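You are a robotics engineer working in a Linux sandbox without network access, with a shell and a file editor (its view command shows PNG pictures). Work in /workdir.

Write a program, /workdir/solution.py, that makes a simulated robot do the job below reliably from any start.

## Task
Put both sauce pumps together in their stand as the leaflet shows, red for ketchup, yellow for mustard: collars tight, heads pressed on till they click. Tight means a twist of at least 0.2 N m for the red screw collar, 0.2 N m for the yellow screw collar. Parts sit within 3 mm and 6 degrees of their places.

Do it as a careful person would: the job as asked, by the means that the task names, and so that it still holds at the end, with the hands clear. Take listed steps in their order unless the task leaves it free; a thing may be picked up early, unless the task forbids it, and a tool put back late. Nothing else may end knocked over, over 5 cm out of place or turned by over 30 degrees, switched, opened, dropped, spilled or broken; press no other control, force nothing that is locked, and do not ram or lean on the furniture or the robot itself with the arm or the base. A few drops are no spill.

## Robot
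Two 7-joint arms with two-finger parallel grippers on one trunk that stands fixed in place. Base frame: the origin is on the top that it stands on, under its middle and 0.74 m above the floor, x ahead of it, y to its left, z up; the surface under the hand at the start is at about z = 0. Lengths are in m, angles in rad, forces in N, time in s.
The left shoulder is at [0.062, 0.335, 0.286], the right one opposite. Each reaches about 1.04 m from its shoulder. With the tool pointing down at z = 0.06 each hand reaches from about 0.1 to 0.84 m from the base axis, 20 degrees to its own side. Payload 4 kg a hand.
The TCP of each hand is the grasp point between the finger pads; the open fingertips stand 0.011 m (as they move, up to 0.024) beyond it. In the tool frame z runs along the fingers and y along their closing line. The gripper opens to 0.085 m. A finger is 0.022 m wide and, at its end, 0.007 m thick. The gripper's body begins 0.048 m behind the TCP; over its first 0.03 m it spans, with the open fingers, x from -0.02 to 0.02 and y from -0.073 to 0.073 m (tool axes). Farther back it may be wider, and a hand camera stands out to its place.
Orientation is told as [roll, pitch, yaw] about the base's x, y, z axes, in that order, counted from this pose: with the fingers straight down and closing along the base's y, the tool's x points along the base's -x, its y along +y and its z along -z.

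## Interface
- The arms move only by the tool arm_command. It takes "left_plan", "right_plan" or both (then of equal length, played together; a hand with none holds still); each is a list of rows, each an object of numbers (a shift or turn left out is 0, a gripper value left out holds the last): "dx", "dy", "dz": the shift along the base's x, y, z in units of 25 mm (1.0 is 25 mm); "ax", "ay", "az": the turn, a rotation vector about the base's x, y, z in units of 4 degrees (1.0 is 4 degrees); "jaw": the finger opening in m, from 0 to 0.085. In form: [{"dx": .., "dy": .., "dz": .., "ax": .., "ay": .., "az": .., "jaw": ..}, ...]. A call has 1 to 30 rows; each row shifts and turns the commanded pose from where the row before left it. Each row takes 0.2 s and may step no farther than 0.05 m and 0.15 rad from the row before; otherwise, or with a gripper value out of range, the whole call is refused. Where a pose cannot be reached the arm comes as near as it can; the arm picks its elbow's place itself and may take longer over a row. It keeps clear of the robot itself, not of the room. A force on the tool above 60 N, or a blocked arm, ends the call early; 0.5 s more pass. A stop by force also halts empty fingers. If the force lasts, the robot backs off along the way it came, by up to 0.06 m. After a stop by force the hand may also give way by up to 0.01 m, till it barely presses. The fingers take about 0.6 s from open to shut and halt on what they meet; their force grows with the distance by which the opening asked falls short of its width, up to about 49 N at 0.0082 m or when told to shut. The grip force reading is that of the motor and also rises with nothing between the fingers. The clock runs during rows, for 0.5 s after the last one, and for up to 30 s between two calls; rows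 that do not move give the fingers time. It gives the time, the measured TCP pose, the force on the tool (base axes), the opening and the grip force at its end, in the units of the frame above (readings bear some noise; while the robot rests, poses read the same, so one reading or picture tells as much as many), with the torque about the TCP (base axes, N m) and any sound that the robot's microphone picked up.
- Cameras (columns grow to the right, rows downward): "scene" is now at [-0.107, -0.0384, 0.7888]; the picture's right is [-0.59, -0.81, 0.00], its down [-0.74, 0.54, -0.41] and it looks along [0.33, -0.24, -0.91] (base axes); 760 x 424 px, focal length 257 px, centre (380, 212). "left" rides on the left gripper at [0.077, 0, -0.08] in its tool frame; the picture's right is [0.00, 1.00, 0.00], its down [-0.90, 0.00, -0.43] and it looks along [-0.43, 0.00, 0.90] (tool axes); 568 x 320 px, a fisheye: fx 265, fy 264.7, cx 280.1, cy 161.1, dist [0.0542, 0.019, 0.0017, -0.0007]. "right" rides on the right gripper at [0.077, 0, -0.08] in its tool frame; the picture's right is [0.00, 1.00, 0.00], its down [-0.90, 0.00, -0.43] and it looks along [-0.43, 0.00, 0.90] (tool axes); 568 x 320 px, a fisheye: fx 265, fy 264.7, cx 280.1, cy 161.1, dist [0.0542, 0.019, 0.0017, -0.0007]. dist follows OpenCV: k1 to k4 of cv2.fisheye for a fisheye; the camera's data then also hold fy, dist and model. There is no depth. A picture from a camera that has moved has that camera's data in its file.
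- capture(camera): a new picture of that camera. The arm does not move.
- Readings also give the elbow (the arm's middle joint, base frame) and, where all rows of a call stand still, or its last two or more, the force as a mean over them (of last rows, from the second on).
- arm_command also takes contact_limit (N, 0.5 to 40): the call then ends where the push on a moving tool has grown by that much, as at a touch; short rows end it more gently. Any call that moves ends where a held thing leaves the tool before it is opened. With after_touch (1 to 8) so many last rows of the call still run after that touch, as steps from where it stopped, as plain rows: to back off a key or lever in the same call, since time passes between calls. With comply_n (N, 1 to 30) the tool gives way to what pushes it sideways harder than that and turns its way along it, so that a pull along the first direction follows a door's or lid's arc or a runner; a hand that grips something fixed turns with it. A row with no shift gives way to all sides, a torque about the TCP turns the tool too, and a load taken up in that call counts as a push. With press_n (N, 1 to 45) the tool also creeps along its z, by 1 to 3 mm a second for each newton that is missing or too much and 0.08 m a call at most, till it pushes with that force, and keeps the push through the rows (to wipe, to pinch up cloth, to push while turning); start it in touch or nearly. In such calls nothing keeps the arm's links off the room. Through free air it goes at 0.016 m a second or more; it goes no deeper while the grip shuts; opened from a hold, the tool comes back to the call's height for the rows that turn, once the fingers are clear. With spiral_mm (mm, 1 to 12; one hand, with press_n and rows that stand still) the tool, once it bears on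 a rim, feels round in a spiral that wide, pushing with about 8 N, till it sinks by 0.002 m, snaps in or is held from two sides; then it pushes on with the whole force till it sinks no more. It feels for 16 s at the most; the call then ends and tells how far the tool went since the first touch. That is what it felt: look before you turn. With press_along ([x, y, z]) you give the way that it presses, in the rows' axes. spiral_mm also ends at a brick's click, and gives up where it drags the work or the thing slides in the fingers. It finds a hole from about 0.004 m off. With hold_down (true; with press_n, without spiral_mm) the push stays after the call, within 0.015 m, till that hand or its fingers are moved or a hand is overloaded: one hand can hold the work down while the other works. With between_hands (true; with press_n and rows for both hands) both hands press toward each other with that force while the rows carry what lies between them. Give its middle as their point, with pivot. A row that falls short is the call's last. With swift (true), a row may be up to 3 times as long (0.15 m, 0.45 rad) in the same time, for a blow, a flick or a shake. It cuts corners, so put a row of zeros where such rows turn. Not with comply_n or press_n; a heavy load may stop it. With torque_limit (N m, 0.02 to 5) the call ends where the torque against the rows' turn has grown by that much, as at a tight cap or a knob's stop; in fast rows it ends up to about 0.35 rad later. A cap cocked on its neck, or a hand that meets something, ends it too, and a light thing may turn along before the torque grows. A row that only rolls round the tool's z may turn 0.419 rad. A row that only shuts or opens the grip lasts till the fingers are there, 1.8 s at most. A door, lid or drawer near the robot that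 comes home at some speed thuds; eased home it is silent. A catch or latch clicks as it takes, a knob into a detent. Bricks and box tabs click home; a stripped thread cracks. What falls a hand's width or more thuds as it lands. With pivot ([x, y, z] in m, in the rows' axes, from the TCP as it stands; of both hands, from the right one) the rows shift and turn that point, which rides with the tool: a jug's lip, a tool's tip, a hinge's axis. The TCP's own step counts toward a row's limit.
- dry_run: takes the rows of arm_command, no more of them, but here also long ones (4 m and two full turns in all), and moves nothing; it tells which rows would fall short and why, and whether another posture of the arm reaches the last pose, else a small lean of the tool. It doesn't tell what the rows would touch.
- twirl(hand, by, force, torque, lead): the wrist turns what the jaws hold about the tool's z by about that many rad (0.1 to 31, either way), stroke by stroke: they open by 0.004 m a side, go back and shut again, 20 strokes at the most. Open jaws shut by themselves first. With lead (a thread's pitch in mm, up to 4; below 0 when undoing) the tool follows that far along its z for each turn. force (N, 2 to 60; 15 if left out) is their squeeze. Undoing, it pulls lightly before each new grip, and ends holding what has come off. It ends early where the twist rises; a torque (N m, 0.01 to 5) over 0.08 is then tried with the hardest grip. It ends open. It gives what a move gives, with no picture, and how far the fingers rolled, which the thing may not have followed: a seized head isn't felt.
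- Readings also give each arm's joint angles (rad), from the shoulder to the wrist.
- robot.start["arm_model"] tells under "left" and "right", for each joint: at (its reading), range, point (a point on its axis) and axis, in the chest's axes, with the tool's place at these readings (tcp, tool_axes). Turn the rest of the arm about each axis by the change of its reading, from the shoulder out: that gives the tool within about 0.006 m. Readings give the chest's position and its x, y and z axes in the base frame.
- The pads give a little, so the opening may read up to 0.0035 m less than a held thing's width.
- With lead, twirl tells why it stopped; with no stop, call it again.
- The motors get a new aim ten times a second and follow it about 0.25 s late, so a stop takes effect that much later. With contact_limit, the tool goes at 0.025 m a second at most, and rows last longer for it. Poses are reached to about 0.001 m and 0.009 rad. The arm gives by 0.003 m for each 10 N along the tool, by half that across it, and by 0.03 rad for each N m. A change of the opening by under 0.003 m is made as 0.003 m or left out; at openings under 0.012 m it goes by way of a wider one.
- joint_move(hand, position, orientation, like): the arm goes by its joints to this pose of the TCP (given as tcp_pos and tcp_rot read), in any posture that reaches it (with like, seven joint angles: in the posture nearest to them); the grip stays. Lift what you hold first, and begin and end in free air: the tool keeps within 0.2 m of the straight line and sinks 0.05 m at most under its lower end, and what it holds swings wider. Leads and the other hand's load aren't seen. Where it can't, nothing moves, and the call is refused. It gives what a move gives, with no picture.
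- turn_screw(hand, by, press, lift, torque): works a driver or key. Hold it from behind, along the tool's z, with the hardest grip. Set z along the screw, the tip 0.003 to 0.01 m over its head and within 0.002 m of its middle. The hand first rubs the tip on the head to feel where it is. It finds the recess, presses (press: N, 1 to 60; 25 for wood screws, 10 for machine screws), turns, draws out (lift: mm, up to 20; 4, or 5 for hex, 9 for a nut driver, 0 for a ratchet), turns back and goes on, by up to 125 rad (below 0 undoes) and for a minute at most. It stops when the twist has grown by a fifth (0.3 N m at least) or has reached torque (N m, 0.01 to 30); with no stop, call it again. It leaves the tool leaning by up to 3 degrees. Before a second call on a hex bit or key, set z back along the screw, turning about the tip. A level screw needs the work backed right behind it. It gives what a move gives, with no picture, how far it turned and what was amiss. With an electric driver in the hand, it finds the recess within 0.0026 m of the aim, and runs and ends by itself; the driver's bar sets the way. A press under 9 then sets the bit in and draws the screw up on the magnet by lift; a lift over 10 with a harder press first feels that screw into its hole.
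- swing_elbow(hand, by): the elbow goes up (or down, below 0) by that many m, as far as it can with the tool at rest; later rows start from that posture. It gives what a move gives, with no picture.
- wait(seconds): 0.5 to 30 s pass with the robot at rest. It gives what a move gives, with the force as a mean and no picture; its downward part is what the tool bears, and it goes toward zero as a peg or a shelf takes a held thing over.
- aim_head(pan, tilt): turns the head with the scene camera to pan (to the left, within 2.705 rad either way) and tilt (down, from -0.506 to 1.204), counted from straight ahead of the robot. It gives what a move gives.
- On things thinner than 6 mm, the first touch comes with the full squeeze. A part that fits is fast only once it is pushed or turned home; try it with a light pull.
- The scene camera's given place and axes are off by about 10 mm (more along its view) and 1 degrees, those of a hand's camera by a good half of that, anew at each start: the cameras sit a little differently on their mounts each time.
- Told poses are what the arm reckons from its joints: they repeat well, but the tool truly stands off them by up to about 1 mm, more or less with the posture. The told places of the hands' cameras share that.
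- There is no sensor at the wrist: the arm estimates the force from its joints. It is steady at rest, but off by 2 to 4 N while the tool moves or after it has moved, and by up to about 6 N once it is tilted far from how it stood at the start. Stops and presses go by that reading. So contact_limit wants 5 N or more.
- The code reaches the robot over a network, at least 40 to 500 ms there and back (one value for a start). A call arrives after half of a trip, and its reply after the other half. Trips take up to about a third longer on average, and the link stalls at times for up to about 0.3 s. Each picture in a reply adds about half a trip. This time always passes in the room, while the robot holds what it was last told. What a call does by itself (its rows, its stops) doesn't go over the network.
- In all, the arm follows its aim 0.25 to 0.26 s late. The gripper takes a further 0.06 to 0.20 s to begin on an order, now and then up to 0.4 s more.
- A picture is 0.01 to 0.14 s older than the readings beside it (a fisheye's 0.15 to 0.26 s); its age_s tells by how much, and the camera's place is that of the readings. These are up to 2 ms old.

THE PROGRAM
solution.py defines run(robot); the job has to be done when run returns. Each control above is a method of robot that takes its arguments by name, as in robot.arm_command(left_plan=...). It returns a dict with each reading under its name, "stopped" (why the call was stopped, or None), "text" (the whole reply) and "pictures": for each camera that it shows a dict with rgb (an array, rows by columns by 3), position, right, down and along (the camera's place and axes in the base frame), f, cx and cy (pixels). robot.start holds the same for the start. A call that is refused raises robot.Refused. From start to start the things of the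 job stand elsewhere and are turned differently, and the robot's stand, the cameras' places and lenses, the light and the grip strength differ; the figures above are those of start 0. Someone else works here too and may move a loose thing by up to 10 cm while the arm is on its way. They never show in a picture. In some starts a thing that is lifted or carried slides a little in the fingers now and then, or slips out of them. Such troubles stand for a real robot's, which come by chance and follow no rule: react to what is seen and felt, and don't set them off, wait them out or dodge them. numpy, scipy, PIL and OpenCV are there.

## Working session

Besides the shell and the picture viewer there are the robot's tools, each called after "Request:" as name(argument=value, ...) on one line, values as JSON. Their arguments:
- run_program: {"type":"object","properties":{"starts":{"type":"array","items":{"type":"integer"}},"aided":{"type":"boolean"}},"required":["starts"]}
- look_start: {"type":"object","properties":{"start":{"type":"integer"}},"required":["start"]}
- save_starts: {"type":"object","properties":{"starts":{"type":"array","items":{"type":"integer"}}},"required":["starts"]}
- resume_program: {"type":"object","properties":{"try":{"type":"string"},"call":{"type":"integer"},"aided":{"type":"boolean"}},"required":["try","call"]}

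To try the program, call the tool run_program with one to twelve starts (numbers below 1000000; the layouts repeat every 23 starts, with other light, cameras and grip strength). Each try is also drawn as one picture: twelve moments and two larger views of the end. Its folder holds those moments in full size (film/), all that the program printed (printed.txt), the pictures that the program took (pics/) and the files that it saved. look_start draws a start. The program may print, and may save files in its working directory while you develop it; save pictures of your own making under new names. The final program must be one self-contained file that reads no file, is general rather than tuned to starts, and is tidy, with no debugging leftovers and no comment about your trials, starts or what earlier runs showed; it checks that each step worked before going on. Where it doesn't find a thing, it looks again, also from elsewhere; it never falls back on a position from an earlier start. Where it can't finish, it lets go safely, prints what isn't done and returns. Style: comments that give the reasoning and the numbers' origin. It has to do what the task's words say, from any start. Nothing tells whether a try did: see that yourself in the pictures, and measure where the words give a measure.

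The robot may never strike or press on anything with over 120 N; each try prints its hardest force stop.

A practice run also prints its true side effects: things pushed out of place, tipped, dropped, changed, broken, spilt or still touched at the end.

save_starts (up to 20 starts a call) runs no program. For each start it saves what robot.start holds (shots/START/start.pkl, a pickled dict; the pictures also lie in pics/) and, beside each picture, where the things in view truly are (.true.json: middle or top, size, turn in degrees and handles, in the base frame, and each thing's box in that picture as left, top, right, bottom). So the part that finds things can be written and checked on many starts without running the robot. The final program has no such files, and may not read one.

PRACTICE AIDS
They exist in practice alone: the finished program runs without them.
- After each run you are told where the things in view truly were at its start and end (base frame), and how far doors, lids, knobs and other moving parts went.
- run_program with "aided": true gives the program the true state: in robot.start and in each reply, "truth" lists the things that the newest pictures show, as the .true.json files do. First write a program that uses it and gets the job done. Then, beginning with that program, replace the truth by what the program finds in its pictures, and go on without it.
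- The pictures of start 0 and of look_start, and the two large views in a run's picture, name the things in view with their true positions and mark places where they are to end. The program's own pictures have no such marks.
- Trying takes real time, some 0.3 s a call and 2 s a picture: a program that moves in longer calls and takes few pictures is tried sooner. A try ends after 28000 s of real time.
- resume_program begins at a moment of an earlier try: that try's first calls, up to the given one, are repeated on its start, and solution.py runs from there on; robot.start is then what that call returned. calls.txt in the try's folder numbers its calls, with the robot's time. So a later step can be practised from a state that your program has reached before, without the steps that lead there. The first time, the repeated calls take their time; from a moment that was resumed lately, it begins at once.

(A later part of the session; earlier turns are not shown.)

Request:
run_program(starts=[161,162,163,164,165,166,167,168,169,170,171,172])

```text
start 161: the program ran to its end; ended at 1676 s after 873 calls; force stops 0; side effects: none; picture: runs/023_start161/film.png
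truly, at the start (base frame, m): sauce jar middle [0.066, -0.161, 0.05], turned -20.0 degrees; red jar lid middle [0.207, -0.29, 0.013], turned 89.0 degrees; pump barrel middle [0.529, -0.284, 0.057], turned -83.0 degrees; valve ball middle [0.33, -0.11, 0.027], turned 15.0 degrees; pump spring middle [0.266, 0.001, 0.009], turned -5.0 degrees; red plunger middle [0.466, -0.03, 0.033], turned -17.0 degrees; sauce jar middle [0.955, -0.11, 0.05], turned -165.0 degrees; yellow jar lid middle [0.922, -0.297, 0.013], turned 79.0 degrees; pump barrel middle [1.05, -0.125, 0.057], turned 43.0 degrees; pump spring middle [0.586, -0.273, 0.02], turned -169.0 degrees; yellow plunger middle [0.789, -0.361, 0.033], turned -121.0 degrees; red screw collar middle [0.419, -0.121, 0.015], turned 98.0 degrees; red pump head middle [0.362, -0.288, 0.015], turned 175.0 degrees; yellow screw collar middle [0.554, -0.048, 0.012], turned 71.0 degrees; yellow pump head middle [0.762, -0.209, 0.015], turned 124.0 degrees; leaflet middle [0.418, 0.161, 0.133], turned -20.0 degrees
truly, at the end (base frame, m): sauce jar middle [0.602, -0.15, 0.056], turned -180.0 degrees; red jar lid middle [0.497, -0.15, 0.112], turned 179.0 degrees; pump barrel middle [0.497, -0.151, 0.071], turned -80.0 degrees; valve ball middle [0.602, -0.149, 0.073], turned -158.0 degrees; pump spring middle [0.602, -0.149, 0.089], turned 11.0 degrees; red plunger middle [0.497, -0.151, 0.142], turned -38.0 degrees; sauce jar middle [0.497, -0.15, 0.056], turned -180.0 degrees; yellow jar lid middle [0.602, -0.149, 0.112], turned 179.0 degrees; pump barrel middle [0.602, -0.149, 0.07], turned 7.0 degrees; pump spring middle [0.496, -0.151, 0.089], turned -161.0 degrees; yellow plunger middle [0.602, -0.149, 0.142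], turned -79.0 degrees; red screw collar middle [0.497, -0.15, 0.125], turned 64.0 degrees; red pump head middle [0.496, -0.181, 0.178], turned -1.0 degrees; yellow screw collar middle [0.602, -0.149, 0.125], turned 33.0 degrees; yellow pump head middle [0.602, -0.18, 0.178], turned 0.0 degrees
red pump: done
yellow pump: done

start 162: the program ran to its end; ended at 1691 s after 931 calls; force stops 0; side effects: none; picture: runs/023_start162/film.png
truly, at the start (base frame, m): sauce jar middle [0.839, -0.235, 0.05], turned 135.0 degrees; red jar lid middle [0.724, -0.135, 0.013], turned -154.0 degrees; pump barrel middle [0.39, -0.186, 0.057], turned 110.0 degrees; valve ball middle [0.617, -0.248, 0.027], turned 122.0 degrees; pump spring middle [0.728, -0.026, 0.02], turned 81.0 degrees; red plunger middle [0.362, -0.105, 0.008], turned -48.0 degrees; sauce jar middle [0.121, 0.138, 0.05], turned -168.0 degrees; yellow jar lid middle [0.201, 0.298, 0.013], turned 126.0 degrees; pump barrel middle [0.511, -0.063, 0.063], turned 126.0 degrees; valve ball middle [0.355, 0.038, 0.027], turned 150.0 degrees; pump spring middle [0.302, 0.231, 0.02], turned 49.0 degrees; yellow plunger middle [0.591, 0.074, 0.033], turned 135.0 degrees; red screw collar middle [0.819, -0.372, 0.012], turned 20.0 degrees; red pump head middle [0.645, 0.002, 0.015], turned 154.0 degrees; yellow screw collar middle [0.418, 0.188, 0.012], turned 109.0 degrees; yellow pump head middle [0.535, 0.128, 0.015], turned -67.0 degrees
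truly, at the end (base frame, m): sauce jar middle [0.532, -0.107, 0.056], turned 136.0 degrees; red jar lid middle [0.532, -0.107, 0.112], turned 137.0 degrees; red plunger middle [0.532, -0.107, 0.142], turned -140.0 degrees; sauce jar middle [0.458, -0.033, 0.056], turned 136.0 degrees; yellow jar lid middle [0.458, -0.033, 0.112], turned 134.0 degrees; yellow plunger middle [0.458, -0.033, 0.142], turned 144.0 degrees; red screw collar middle [0.532, -0.107, 0.125], turned 97.0 degrees; red pump head middle [0.553, -0.085, 0.178], turned 136.0 degrees; yellow screw collar middle [0.458, -0.033, 0.125], turned 80.0 degrees; yellow pump head middle [0.48, -0.011, 0.177], turned 135.0 degrees
red lid: the red lid slipped out of the fingers
yellow lid: the yellow lid slipped out of the fingers
red pump: done
yellow pump: done

start 163: the program ran to its end; ended at 1508 s after 914 calls; force stops 0; side effects: none; picture: runs/023_start163/film.png
truly, at the start (base frame, m): sauce jar middle [0.756, -0.398, 0.05], turned -91.0 degrees; red jar lid middle [0.675, -0.035, 0.013], turned 133.0 degrees; pump barrel middle [0.677, -0.29, 0.067], turned -163.0 degrees; pump spring middle [0.79, -0.069, 0.02], turned 166.0 degrees; red plunger middle [0.912, -0.273, 0.033], turned -106.0 degrees; sauce jar middle [0.112, 0.165, 0.05], turned 46.0 degrees; yellow jar lid middle [0.32, 0.289, 0.013], turned -60.0 degrees; pump barrel middle [0.172, 0.274, 0.057], turned 176.0 degrees; valve ball middle [0.373, 0.04, 0.027], turned 138.0 degrees; pump spring middle [0.162, 0.04, 0.02], turned -8.0 degrees; yellow plunger middle [0.508, 0.119, 0.033], turned -95.0 degrees; red screw collar middle [0.75, -0.143, 0.012], turned -11.0 degrees; red pump head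 middle [0.381, -0.184, 0.015], turned 53.0 degrees; yellow screw collar middle [0.576, 0.032, 0.012], turned -176.0 degrees; yellow pump head middle [0.461, 0.188, 0.015], turned 30.0 degrees; leaflet middle [0.26, -0.276, 0.133], turned 134.0 degrees
truly, at the end (base frame, m): sauce jar middle [0.532, -0.107, 0.056], turned -44.0 degrees; red jar lid middle [0.532, -0.107, 0.112], turned 135.0 degrees; pump barrel middle [0.533, -0.107, 0.07], turned -131.0 degrees; red plunger middle [0.532, -0.107, 0.142], turned -27.0 degrees; sauce jar middle [0.458, -0.034, 0.056], turned -44.0 degrees; yellow jar lid middle [0.458, -0.034, 0.112], turned -44.0 degrees; pump barrel middle [0.458, -0.034, 0.071], turned 166.0 degrees; pump spring middle [0.458, -0.034, 0.089], turned -58.0 degrees; yellow plunger middle [0.458, -0.035, 0.142], turned -99.0 degrees; red screw collar middle [0.532, -0.107, 0.125], turned -46.0 degrees; red pump head middle [0.554, -0.086, 0.179], turned 134.0 degrees; yellow screw collar middle [0.458, -0.034, 0.125], turned -177.0 degrees; yellow pump head middle [0.48, -0.013, 0.18], turned 135.0 degrees
red lid: the red lid is not where it was
yellow lid: the yellow lid slipped out of the fingers
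red pump: done
yellow pump: done

start 164: the program ran to its end; ended at 1462 s after 911 calls; force stops 0; side effects: none; picture: runs/023_start164/film.png
truly, at the start (base frame, m): sauce jar middle [0.294, -0.386, 0.05], turned -172.0 degrees; red jar lid middle [0.598, -0.379, 0.013], turned 163.0 degrees; pump barrel middle [0.389, -0.365, 0.057], turned 174.0 degrees; valve ball middle [0.422, -0.134, 0.027], turned 81.0 degrees; pump spring middle [0.649, -0.152, 0.02], turned -33.0 degrees; red plunger middle [0.356, 0.096, 0.033], turned 62.0 degrees; sauce jar middle [0.474, 0.531, 0.05], turned -6.0 degrees; yellow jar lid middle [0.547, 0.39, 0.013], turned 53.0 degrees; pump barrel middle [0.443, 0.088, 0.063], turned -40.0 degrees; valve ball middle [0.369, 0.247, 0.027], turned 67.0 degrees; pump spring middle [0.573, 0.191, 0.02], turned 35.0 degrees; yellow plunger middle [0.338, 0.143, 0.033], turned 103.0 degrees; red screw collar middle [0.585, -0.008, 0.012], turned -53.0 degrees; red pump head middle [0.522, -0.144, 0.015], turned -57.0 degrees; yellow screw collar middle [0.386, 0.502, 0.012], turned 43.0 degrees; yellow pump head middle [0.61, 0.088, 0.015], turned 56.0 degrees
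truly, at the end (base frame, m): sauce jar middle [0.449, -0.003, 0.056], turned -89.0 degrees; red jar lid middle [0.449, -0.003, 0.112], turned -90.0 degrees; red plunger middle [0.449, -0.002, 0.142], turned 47.0 degrees; sauce jar middle [0.449, 0.102, 0.056], turned -90.0 degrees; yellow jar lid middle [0.448, 0.102, 0.112], turned 90.0 degrees; yellow plunger middle [0.447, 0.101, 0.142], turned 83.0 degrees; red screw collar middle [0.449, -0.003, 0.125], turned -50.0 degrees; red pump head middle [0.479, -0.002, 0.179], turned 90.0 degrees; yellow screw collar middle [0.448, 0.102, 0.125], turned -31.0 degrees; yellow pump head middle [0.478, 0.102, 0.178], turned 90.0 degrees
red lid: the red lid slipped out of the fingers
red pump: done
yellow pump: done

start 165: the program ran to its end; ended at 1604 s after 937 calls; force stops 0; side effects: none; picture: runs/023_start165/film.png
truly, at the start (base frame, m): sauce jar middle [0.888, -0.403, 0.05], turned -25.0 degrees; red jar lid middle [0.831, -0.227, 0.013], turned 54.0 degrees; pump barrel middle [0.734, -0.024, 0.057], turned -115.0 degrees; valve ball middle [0.568, -0.214, 0.027], turned 145.0 degrees; pump spring middle [0.662, -0.251, 0.03], turned 86.0 degrees; red plunger middle [0.599, 0.064, 0.033], turned 83.0 degrees; sauce jar middle [0.071, 0.127, 0.05], turned -67.0 degrees; yellow jar lid middle [0.3, 0.327, 0.013], turned 152.0 degrees; pump barrel middle [0.169, 0.002, 0.057], turned -94.0 degrees; valve ball middle [0.329, 0.074, 0.027], turned 137.0 degrees; pump spring middle [0.335, -0.103, 0.02], turned 54.0 degrees; yellow plunger middle [0.385, 0.17, 0.033], turned 16.0 degrees; red screw collar middle [0.718, -0.41, 0.012], turned 122.0 degrees; red pump head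 middle [0.704, -0.106, 0.015], turned 16.0 degrees; yellow screw collar middle [0.383, 0.253, 0.012], turned 36.0 degrees; yellow pump head middle [0.473, 0.152, 0.015], turned -76.0 degrees
truly, at the end (base frame, m): sauce jar middle [0.458, -0.034, 0.056], turned -44.0 degrees; red jar lid middle [0.531, -0.108, 0.112], turned 134.0 degrees; pump barrel middle [0.531, -0.109, 0.07], turned -173.0 degrees; pump spring middle [0.458, -0.034, 0.089], turned 134.0 degrees; red plunger middle [0.531, -0.107, 0.142], turned 64.0 degrees; sauce jar middle [0.531, -0.108, 0.056], turned -45.0 degrees; yellow jar lid middle [0.458, -0.034, 0.112], turned 135.0 degrees; pump barrel middle [0.458, -0.035, 0.071], turned -113.0 degrees; valve ball middle [0.458, -0.035, 0.073], turned 24.0 degrees; yellow plunger middle [0.459, -0.034, 0.142], turned 6.0 degrees; red screw collar middle [0.531, -0.108, 0.125], turned 145.0 degrees; red pump head middle [0.554, -0.084, 0.179], turned 135.0 degrees; yellow screw collar middle [0.458, -0.034, 0.125], turned 6.0 degrees; yellow pump head middle [0.48, -0.013, 0.179], turned 135.0 degrees
red lid: the red lid is not where it was
red pump: done
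yellow pump: done

start 166: the program ran to its end; ended at 1471 s after 852 calls; force stops 0; side effects: none; picture: runs/023_start166/film.png
truly, at the start (base frame, m): sauce jar middle [0.814, -0.325, 0.05], turned -166.0 degrees; red jar lid middle [0.867, -0.197, 0.013], turned -53.0 degrees; pump barrel middle [0.6, 0.035, 0.057], turned -113.0 degrees; valve ball middle [0.552, -0.3, 0.027], turned 126.0 degrees; pump spring middle [0.721, -0.031, 0.02], turned 169.0 degrees; red plunger middle [0.666, -0.156, 0.033], turned -63.0 degrees; sauce jar middle [0.158, 0.14, 0.05], turned 103.0 degrees; yellow jar lid middle [0.246, 0.359, 0.013], turned 171.0 degrees; pump barrel middle [0.222, 0.028, 0.057], turned 142.0 degrees; valve ball middle [0.376, 0.061, 0.027], turned 129.0 degrees; pump spring middle [0.528, 0.169, 0.02], turned 84.0 degrees; yellow plunger middle [0.405, -0.016, 0.039], turned -107.0 degrees; red screw collar middle [0.609, -0.122, 0.019], turned -11.0 degrees; red pump head middle [0.672, -0.283, 0.015], turned 13.0 degrees; yellow screw collar middle [0.275, 0.228, 0.012], turned 177.0 degrees; yellow pump head middle [0.406, 0.201, 0.015], turned -16.0 degrees
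truly, at the end (base frame, m): sauce jar middle [0.457, -0.034, 0.056], turned -44.0 degrees; red jar lid middle [0.532, -0.107, 0.112], turned -45.0 degrees; pump barrel middle [0.532, -0.107, 0.071], turned -106.0 degrees; pump spring middle [0.532, -0.106, 0.089], turned -176.0 degrees; red plunger middle [0.532, -0.107, 0.142], turned -47.0 degrees; sauce jar middle [0.532, -0.107, 0.056], turned -44.0 degrees; yellow jar lid middle [0.457, -0.034, 0.112], turned 135.0 degrees; pump barrel middle [0.458, -0.034, 0.07], turned 114.0 degrees; valve ball middle [0.532, -0.107, 0.073], turned -149.0 degrees; pump spring middle [0.457, -0.034, 0.089], turned 49.0 degrees; yellow plunger middle [0.457, -0.034, 0.142], turned -125.0 degrees; red screw collar middle [0.532, -0.107, 0.125], turned 1.0 degrees; red pump head middle [0.553, -0.086, 0.179], turned 134.0 degrees; yellow screw collar middle [0.457, -0.034, 0.125], turned 127.0 degrees; yellow pump head middle [0.479, -0.013, 0.179], turned 135.0 degrees
red pump: done
yellow pump: done

start 167: the program ran to its end; ended at 1527 s after 878 calls; force stops 0; side effects: none; picture: runs/023_start167/film.png
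truly, at the start (base frame, m): sauce jar middle [0.751, -0.443, 0.05], turned 23.0 degrees; red jar lid middle [0.854, -0.2, 0.013], turned -117.0 degrees; pump barrel middle [0.556, 0.084, 0.057], turned 80.0 degrees; pump spring middle [0.69, -0.155, 0.02], turned 10.0 degrees; red plunger middle [0.795, -0.285, 0.033], turned -48.0 degrees; sauce jar middle [0.111, 0.138, 0.05], turned 127.0 degrees; yellow jar lid middle [0.423, 0.11, 0.013], turned -137.0 degrees; pump barrel middle [0.311, 0.056, 0.067], turned 108.0 degrees; valve ball middle [0.357, 0.013, 0.027], turned 137.0 degrees; pump spring middle [0.224, 0.119, 0.02], turned -158.0 degrees; yellow plunger middle [0.177, 0.006, 0.033], turned 98.0 degrees; red screw collar middle [0.658, -0.043, 0.012], turned 144.0 degrees; red pump head middle [0.395, -0.167, 0.015], turned -5.0 degrees; yellow screw collar middle [0.369, 0.236, 0.012], turned 45.0 degrees; yellow pump head middle [0.489, 0.2, 0.015], turned 58.0 degrees; leaflet middle [0.201, -0.222, 0.133], turned 134.0 degrees
truly, at the end (base frame, m): sauce jar middle [0.458, -0.034, 0.056], turned 136.0 degrees; red jar lid middle [0.531, -0.108, 0.112], turned -45.0 degrees; pump barrel middle [0.531, -0.108, 0.071], turned 77.0 degrees; valve ball middle [0.458, -0.035, 0.073], turned 155.0 degrees; pump spring middle [0.531, -0.108, 0.089], turned 38.0 degrees; red plunger middle [0.531, -0.108, 0.142], turned 23.0 degrees; sauce jar middle [0.531, -0.108, 0.056], turned -44.0 degrees; yellow jar lid middle [0.458, -0.034, 0.112], turned 134.0 degrees; red screw collar middle [0.531, -0.108, 0.125], turned 134.0 degrees; red pump head middle [0.553, -0.086, 0.178], turned 135.0 degrees; yellow screw collar middle [0.458, -0.034, 0.125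], turned 14.0 degrees; yellow pump head middle [0.48, -0.013, 0.179], turned 135.0 degrees
red jar: joint_move was refused: it found no way there; nothing moved
red pump: done
yellow pump: done

start 168: the program ran to its end; ended at 1558 s after 916 calls; force stops 0; side effects: none; picture: runs/023_start168/film.png
truly, at the start (base frame, m): sauce jar middle [0.737, -0.483, 0.05], turned -44.0 degrees; red jar lid middle [0.873, -0.247, 0.013], turned 47.0 degrees; pump barrel middle [0.461, -0.048, 0.063], turned 37.0 degrees; valve ball middle [0.618, -0.26, 0.027], turned 137.0 degrees; pump spring middle [0.685, -0.062, 0.02], turned 51.0 degrees; red plunger middle [0.76, -0.295, 0.033], turned -20.0 degrees; sauce jar middle [0.207, -0.105, 0.05], turned 166.0 degrees; yellow jar lid middle [0.17, 0.195, 0.013], turned -68.0 degrees; pump barrel middle [0.228, 0.334, 0.057], turned -112.0 degrees; valve ball middle [0.402, 0.111, 0.027], turned 158.0 degrees; pump spring middle [0.476, -0.202, 0.02], turned -151.0 degrees; yellow plunger middle [0.299, 0.068, 0.043], turned 176.0 degrees; red screw collar middle [0.816, -0.35, 0.012], turned 25.0 degrees; red pump head middle [0.73, -0.154, 0.015], turned 161.0 degrees; yellow screw collar middle [0.57, 0.083, 0.012], turned -44.0 degrees; yellow pump head middle [0.42, 0.245, 0.015], turned -41.0 degrees
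truly, at the end (base frame, m): sauce jar middle [0.457, -0.033, 0.056], turned -45.0 degrees; red jar lid middle [0.532, -0.107, 0.112], turned 136.0 degrees; red plunger middle [0.532, -0.108, 0.142], turned -26.0 degrees; sauce jar middle [0.532, -0.107, 0.056], turned 136.0 degrees; yellow jar lid middle [0.458, -0.033, 0.112], turned 134.0 degrees; yellow plunger middle [0.457, -0.033, 0.142], turned 155.0 degrees; red screw collar middle [0.532, -0.107, 0.125], turned 85.0 degrees; red pump head middle [0.555, -0.086, 0.176], turned 133.0 degrees; yellow screw collar middle [0.458, -0.033, 0.125], turned -70.0 degrees; yellow pump head middle [0.479, -0.011, 0.177], turned 135.0 degrees
red jar: the jar slipped out of the fingers
red pump: done
yellow pump: done

start 169: the program ran to its end; ended at 1843 s after 904 calls; force stops 0; side effects: none; picture: runs/023_start169/film.png
truly, at the start (base frame, m): sauce jar middle [0.996, 0.105, 0.05], turned 56.0 degrees; red jar lid middle [0.846, 0.201, 0.013], turned -90.0 degrees; pump barrel middle [0.431, 0.305, 0.057], turned -157.0 degrees; valve ball middle [0.741, 0.104, 0.027], turned 170.0 degrees; pump spring middle [0.914, 0.272, 0.02], turned 113.0 degrees; red plunger middle [0.956, 0.332, 0.033], turned -27.0 degrees; sauce jar middle [0.055, 0.188, 0.05], turned 164.0 degrees; yellow jar lid middle [0.269, 0.232, 0.013], turned 84.0 degrees; pump barrel middle [0.588, 0.022, 0.057], turned 66.0 degrees; valve ball middle [0.35, 0.147, 0.027], turned -173.0 degrees; pump spring middle [0.329, 0.006, 0.02], turned -148.0 degrees; yellow plunger middle [0.171, 0.31, 0.033], turned -162.0 degrees; red screw collar middle [0.733, 0.206, 0.012], turned 153.0 degrees; red pump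 head middle [0.679, 0.321, 0.015], turned -39.0 degrees; yellow screw collar middle [0.497, 0.034, 0.012], turned 170.0 degrees; yellow pump head middle [0.563, 0.24, 0.015], turned 71.0 degrees
truly, at the end (base frame, m): sauce jar middle [0.205, 0.045, 0.041], turned -132.0 degrees; red jar lid middle [0.601, 0.151, 0.112], turned -179.0 degrees; pump barrel middle [0.431, 0.305, 0.057], turned -157.0 degrees; pump spring middle [0.914, 0.272, 0.02], turned 113.0 degrees; red plunger middle [0.601, 0.151, 0.142], turned -100.0 degrees; sauce jar middle [0.601, 0.151, 0.056], turned 0.0 degrees; yellow jar lid middle [0.269, 0.232, 0.013], turned 84.0 degrees; valve ball middle [0.35, 0.147, 0.027], turned -173.0 degrees; yellow plunger middle [0.171, 0.31, 0.033], turned -162.0 degrees; red screw collar middle [0.601, 0.151, 0.125], turned 138.0 degrees; red pump head middle [0.6, 0.181, 0.178], turned -179.0 degrees; yellow screw collar middle [0.497, 0.034, 0.012], turned 170.0 degrees; yellow pump head middle [0.563, 0.24, 0.015], turned 71.0 degrees
red jar: the jar slipped out of the fingers
yellow jar: no hand can move the jar
yellow jar: the jar is not where it was
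yellow jar: no hand can move the jar
yellow jar: no hand can move the jar
yellow jar: no hand can move the jar
yellow jar: no hand can move the jar
yellow jar: no hand can move the jar
yellow jar: no hand can move the jar
red pump: done
yellow pump: not done: jar, lid, barrel, ball, spring, plunger, collar, head

start 170: the program ran to its end; ended at 1754 s after 1002 calls; force stops 0; side effects: none; picture: runs/023_start170/film.png
truly, at the start (base frame, m): sauce jar middle [0.696, -0.413, 0.05], turned 121.0 degrees; red jar lid middle [0.828, -0.33, 0.013], turned 37.0 degrees; pump barrel middle [0.515, -0.043, 0.06], turned -92.0 degrees; valve ball middle [0.612, -0.182, 0.027], turned 131.0 degrees; pump spring middle [0.474, -0.257, 0.02], turned 178.0 degrees; red plunger middle [0.597, 0.033, 0.033], turned 60.0 degrees; sauce jar middle [0.159, 0.249, 0.05], turned 165.0 degrees; yellow jar lid middle [0.374, 0.285, 0.013], turned 104.0 degrees; pump barrel middle [0.286, -0.058, 0.057], turned -134.0 degrees; valve ball middle [0.338, 0.11, 0.027], turned 133.0 degrees; pump spring middle [0.299, 0.18, 0.03], turned -59.0 degrees; yellow plunger middle [0.549, 0.181, 0.033], turned 150.0 degrees; red screw collar middle [0.697, -0.073, 0.012], turned -179.0 degrees; red pump head middle [0.795, -0.206, 0.015], turned -65.0 degrees; yellow screw collar middle [0.442, 0.196, 0.012], turned -55.0 degrees; yellow pump head middle [0.532, 0.077, 0.015], turned -44.0 degrees
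truly, at the end (base frame, m): sauce jar middle [0.53, -0.108, 0.056], turned 135.0 degrees; red jar lid middle [0.53, -0.107, 0.112], turned 134.0 degrees; red plunger middle [0.53, -0.107, 0.142], turned 60.0 degrees; sauce jar middle [0.458, -0.035, 0.056], turned 135.0 degrees; yellow jar lid middle [0.458, -0.034, 0.112], turned 134.0 degrees; yellow plunger middle [0.459, -0.035, 0.142], turned 119.0 degrees; red screw collar middle [0.53, -0.107, 0.125], turned -163.0 degrees; red pump head middle [0.553, -0.084, 0.179], turned 135.0 degrees; yellow screw collar middle [0.458, -0.034, 0.125], turned -82.0 degrees; yellow pump head middle [0.481, -0.013, 0.178], turned 135.0 degrees
yellow jar: joint_move was refused: it found no way there; nothing moved
red pump: done
yellow pump: done

start 171: the program ran to its end; ended at 1145 s after 698 calls; force stops 0; side effects: none; picture: runs/023_start171/film.png
truly, at the start (base frame, m): sauce jar middle [0.779, -0.167, 0.05], turned 146.0 degrees; red jar lid middle [0.915, -0.384, 0.013], turned -144.0 degrees; pump barrel middle [0.8, -0.344, 0.057], turned -71.0 degrees; pump spring middle [0.521, -0.262, 0.02], turned -85.0 degrees; red plunger middle [0.573, -0.092, 0.039], turned 38.0 degrees; sauce jar middle [0.138, -0.071, 0.05], turned 77.0 degrees; yellow jar lid middle [0.191, 0.271, 0.013], turned 91.0 degrees; pump barrel middle [0.494, -0.075, 0.063], turned -91.0 degrees; valve ball middle [0.321, 0.077, 0.027], turned 133.0 degrees; pump spring middle [0.345, -0.111, 0.02], turned -68.0 degrees; yellow plunger middle [0.381, 0.267, 0.033], turned -74.0 degrees; red screw collar middle [0.665, -0.046, 0.012], turned -23.0 degrees; red pump head middle [0.565, 0.077, 0.015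], turned -73.0 degrees; yellow screw collar middle [0.374, -0.029, 0.016], turned -122.0 degrees; yellow pump head middle [0.425, 0.153, 0.015], turned -133.0 degrees; leaflet middle [0.358, -0.32, 0.133], turned 137.0 degrees
truly, at the end (base frame, m): sauce jar middle [0.836, -0.271, 0.029], turned -61.0 degrees; red jar lid middle [0.532, -0.108, 0.112], turned -44.0 degrees; pump barrel middle [0.822, -0.47, 0.013], turned 176.0 degrees; valve ball middle [0.532, -0.108, 0.073], turned 173.0 degrees; pump spring middle [0.521, -0.262, 0.02], turned -85.0 degrees; sauce jar middle [0.532, -0.108, 0.056], turned -44.0 degrees; yellow jar lid middle [0.191, 0.271, 0.013], turned 91.0 degrees; pump barrel middle [0.532, -0.108, 0.07], turned -81.0 degrees; yellow plunger middle [0.381, 0.267, 0.033], turned -74.0 degrees; red screw collar middle [0.532, -0.108, 0.125], turned -37.0 degrees; red pump head middle [0.553, -0.087, 0.179], turned 135.0 degrees; yellow screw collar middle [0.374, -0.029, 0.016], turned -122.0 degrees; yellow pump head middle [0.425, 0.153, 0.015], turned -133.0 degrees
red jar: the jar slipped out of the fingers
yellow jar: no hand can move the jar
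yellow jar: no hand can move the jar
yellow jar: no hand can move the jar
yellow jar: no hand can move the jar
yellow jar: no hand can move the jar
yellow jar: the barrel is not where it was
yellow jar: the jar is not where it was
yellow jar: no hand can move the jar
red pump: done
yellow pump: not done: jar, lid, barrel, ball, spring, plunger, collar, head

start 172: the program ran to its end; ended at 1459 s after 884 calls; force stops 0; side effects: none; picture: runs/023_start172/film.png
truly, at the start (base frame, m): sauce jar middle [0.758, -0.38, 0.05], turned -87.0 degrees; red jar lid middle [0.922, -0.232, 0.013], turned -152.0 degrees; pump barrel middle [0.612, -0.147, 0.057], turned 110.0 degrees; valve ball middle [0.566, -0.212, 0.027], turned 140.0 degrees; pump spring middle [0.639, -0.196, 0.02], turned 160.0 degrees; red plunger middle [0.7, -0.104, 0.033], turned 10.0 degrees; sauce jar middle [0.111, 0.155, 0.05], turned 148.0 degrees; yellow jar lid middle [0.316, 0.312, 0.013], turned -44.0 degrees; pump barrel middle [0.439, -0.2, 0.057], turned -34.0 degrees; valve ball middle [0.312, 0.015, 0.027], turned 118.0 degrees; pump spring middle [0.374, 0.122, 0.02], turned 19.0 degrees; yellow plunger middle [0.533, 0.107, 0.033], turned 152.0 degrees; red screw collar middle [0.808, -0.118, 0.012], turned 80.0 degrees; red pump head middle [0.642, -0.055, 0.015], turned 169.0 degrees; yellow screw collar middle [0.572, 0.062, 0.012], turned -104.0 degrees; yellow pump head middle [0.478, 0.176, 0.015], turned -142.0 degrees
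truly, at the end (base frame, m): sauce jar middle [0.531, -0.108, 0.056], turned -45.0 degrees; red jar lid middle [0.531, -0.108, 0.112], turned -46.0 degrees; pump barrel middle [0.531, -0.108, 0.07], turned 126.0 degrees; valve ball middle [0.531, -0.108, 0.073], turned 119.0 degrees; pump spring middle [0.53, -0.108, 0.089], turned -177.0 degrees; red plunger middle [0.53, -0.108, 0.142], turned 12.0 degrees; sauce jar middle [0.458, -0.034, 0.056], turned 135.0 degrees; yellow jar lid middle [0.458, -0.034, 0.112], turned -46.0 degrees; pump barrel middle [0.458, -0.034, 0.07], turned -17.0 degrees; valve ball middle [0.458, -0.034, 0.073], turned 72.0 degrees; pump spring middle [0.458, -0.033, 0.089], turned 11.0 degrees; yellow plunger middle [0.458, -0.034, 0.142], turned 147.0 degrees; red screw collar middle [0.531, -0.108, 0.125], turned 128.0 degrees; red pump head middle [0.552, -0.087, 0.179], turned 134.0 degrees; yellow screw collar middle [0.458, -0.034, 0.125], turned -110.0 degrees; yellow pump head middle [0.48, -0.013, 0.179], turned 134.0 degrees
red pump: done
yellow pump: done
```

```bash
cd /workdir && wc -l src/*.py && cat tmp/det.out | tail -40
```

```text
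   110 src/00_head.py
   140 src/10_solids.py
   100 src/20_view.py
    84 src/30_things.py
    49 src/35_parts.py
   144 src/40_arm.py
   155 src/50_fit.py
   257 src/55_find.py
   298 src/60_hand.py
   296 src/65_plan.py
   200 src/70_counter.py
   582 src/80_job.py
  2415 total
0  lea 37!(10,0v0)/5 sta 77 boa 89 86 jar 80 74/49 lid 73/13 lid 64/13 hea 88/42 hea 90/16 bar 81 73/19 col 81/6 col 76/6 plu 79/17 plu 80/23 spr 68 52/8 59s
1  lea 68 sta 65/15 boa 89 85 jar 70 69/39 lid 66/10 lid 71/11 hea 86/30 hea 88/21 bar 74 70/39 col 77/13 col 76/1 plu 69/14 plu 75/17 spr 51 44/14 52s
2  lea 53 sta 72 boa 86 79 jar 69 68/42 lid 61/13 lid 66/11 hea 87/23 hea 89/8 bar 73 63/35 col 72/6 col 72/5 plu 66 plu 71/14 spr 40 37/13 120s
3  lea 60 sta 76 boa 90 90 jar 80 78/37 lid 70/15 lid 66/9 hea 91/15 hea 91/23 bar 79 77/25 col 83/7 col 82/10 plu 81/14 plu 82/25 spr 53 51/17 367s
4  lea 61 sta 77 boa 87 81 jar 73 71/42 lid 62/13 lid 69/12 hea 88/24 hea 92/15 bar 83 76/19 col 77/6 col 73/3 plu 75/12 plu 77/16 spr 45!(0,7v0) 42/12 69s
5  lea 46!(9,0v0) sta 71 boa 87 83 jar 72 67/40 lid 59/11 lid 69/13 hea 88/24 hea 89/13 bar 81 80/37 col 67/7 col 73/7 plu 69/6 plu 73/17 spr 40 36/20 118s
6  lea 57 sta 73/10 boa 83 83 jar 73 68/41 lid 58/12 lid 70/10 hea 88/22 hea 83/9 bar 80 73/37 col 74/4 col 75/8 plu 66/13 plu 78/15 spr 47 45/13 64s
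7  lea 47 sta 69 boa 82 80 jar 76 69/38 lid 59/11 lid 69/12 hea 84/22 hea 88/22 bar 71 71/34 col 63/5 col 66/1 plu 60/10 plu 69/15 spr 44 35/17 116s
8  lea 60 sta 72 boa 87 80 jar 63 51/49 lid 64/16 lid 68/13 hea 88/35 hea 86/33 bar 78 77/32 col 72/9 col 67/8 plu 65/8 plu 63/22 spr 42 42/11 71s
9  lea 47 sta 66 boa 82 79 jar 64 62/40 lid 61/15 lid 61/10 hea 83/23 hea 86/12 bar 77 61/27 col 69/6 col 70/5 plu 68 plu 72/16 spr 45 35/15 84s
10  lea 51 sta 67/6 boa 88 84 jar 73 73/43 lid 56/11 lid 68/12 hea 88/32 hea 91/25 bar 79 73/9 col 76/13 col 75/8 plu 53/14 plu 76/22 spr 48 44/17 79s
11  lea 44 sta 73 boa 89 79 jar 74 71/43 lid 57/12 lid 71 hea 87/22 hea 88/16 bar 77 77/37 col 75/4 col 73/1 plu 70/14 plu 71/16 spr 50 35/29 60s
12  lea 52 sta 67 boa 82 81 jar 68 59/38 lid 73/11 lid 65/11 hea 82/22 hea 89/32 bar 78 74/34 col 66/5 col 76/10 plu 71/20 plu 83 spr 62 42/14 71s
13  lea 43/9 sta 70 boa 82 76 jar 68 66/38 lid 62/9 lid 55/11 hea 87/17 hea 88/24 bar 67 63/17 col 59!(3,13v20)/7 col 67/6 plu 76 plu 71/14 spr 52 33/14 63s
14  lea 51 sta 68 boa 84 82 jar 75 72/35 lid 61/12 lid 66/13 hea 84/24 hea 88/11 bar 83 77/20 col 76/5 col 71/7 plu 68/14 plu 79/17 spr 42 42/10 61s
15  lea 55 sta 67 boa 88 83 jar 71 68/37 lid 61/10 lid 70/13 hea 85/29 hea 87/26 bar 74 68/36 col 76/7 col 75/0 plu 68/15 plu 76/15 spr 38 37/16 45s
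16  lea 44 sta 67/11 boa 88 80 jar 59 57/42 lid 61/14 lid 70/11 hea 75/42 hea 87/17 bar 76 74/28 col 68/4 col 69/2 plu 69/9 plu 74/14 spr 45 26/11 66s
17  lea 64 sta 77 boa 88 86 jar 79 77/47 lid 63/11 lid 74 hea 79/24 hea 90/23 bar 77 76/38 col 79/6 col 77/3 plu 73/10 plu 82/21 spr 42 34/13 59s
18  lea 50 sta 74 boa 88 82 jar 75 74/37 lid 67/12 lid 70/11 hea 87/21 hea 91/11 bar 80 74/38 col 76/6 col 75/5 plu 74/14 plu 79/20 spr 48 39/16 65s
19  lea 46 sta 69 boa 81 81 jar 72 63/38 lid 54/10 lid 64/10 hea 85/17 hea 84/15 bar 82 80/31 col 70/5 col 71/1 plu 69/9 plu 73/16 spr 38 35/16 61s
20  lea 55/7 sta 78 boa 88 83 jar 83 69/50 lid 59/13 lid 70/13 hea 89/47 hea 88/20 bar 88 80/29 col 77/7 col 79/9 plu 74/7 plu 79/14 spr 49 41/20 61s
21  lea 49 sta 69/7 boa 85 80 jar 70 66/41 lid 59/10 lid 73 hea 83/24 hea 89/17 bar 71 68/39 col 68/6 col 76/1 plu 65/8 plu 79/20 spr 43 38/16 60s
22  lea 65 sta 66 boa 84 75 jar 74 73/39 lid 57/9 lid 65/10 hea 81/22 hea 88/13 bar 75 73/31 col 69/3 col 70/4 plu 70/6 plu 77/11 spr 45 42/10 55s
```

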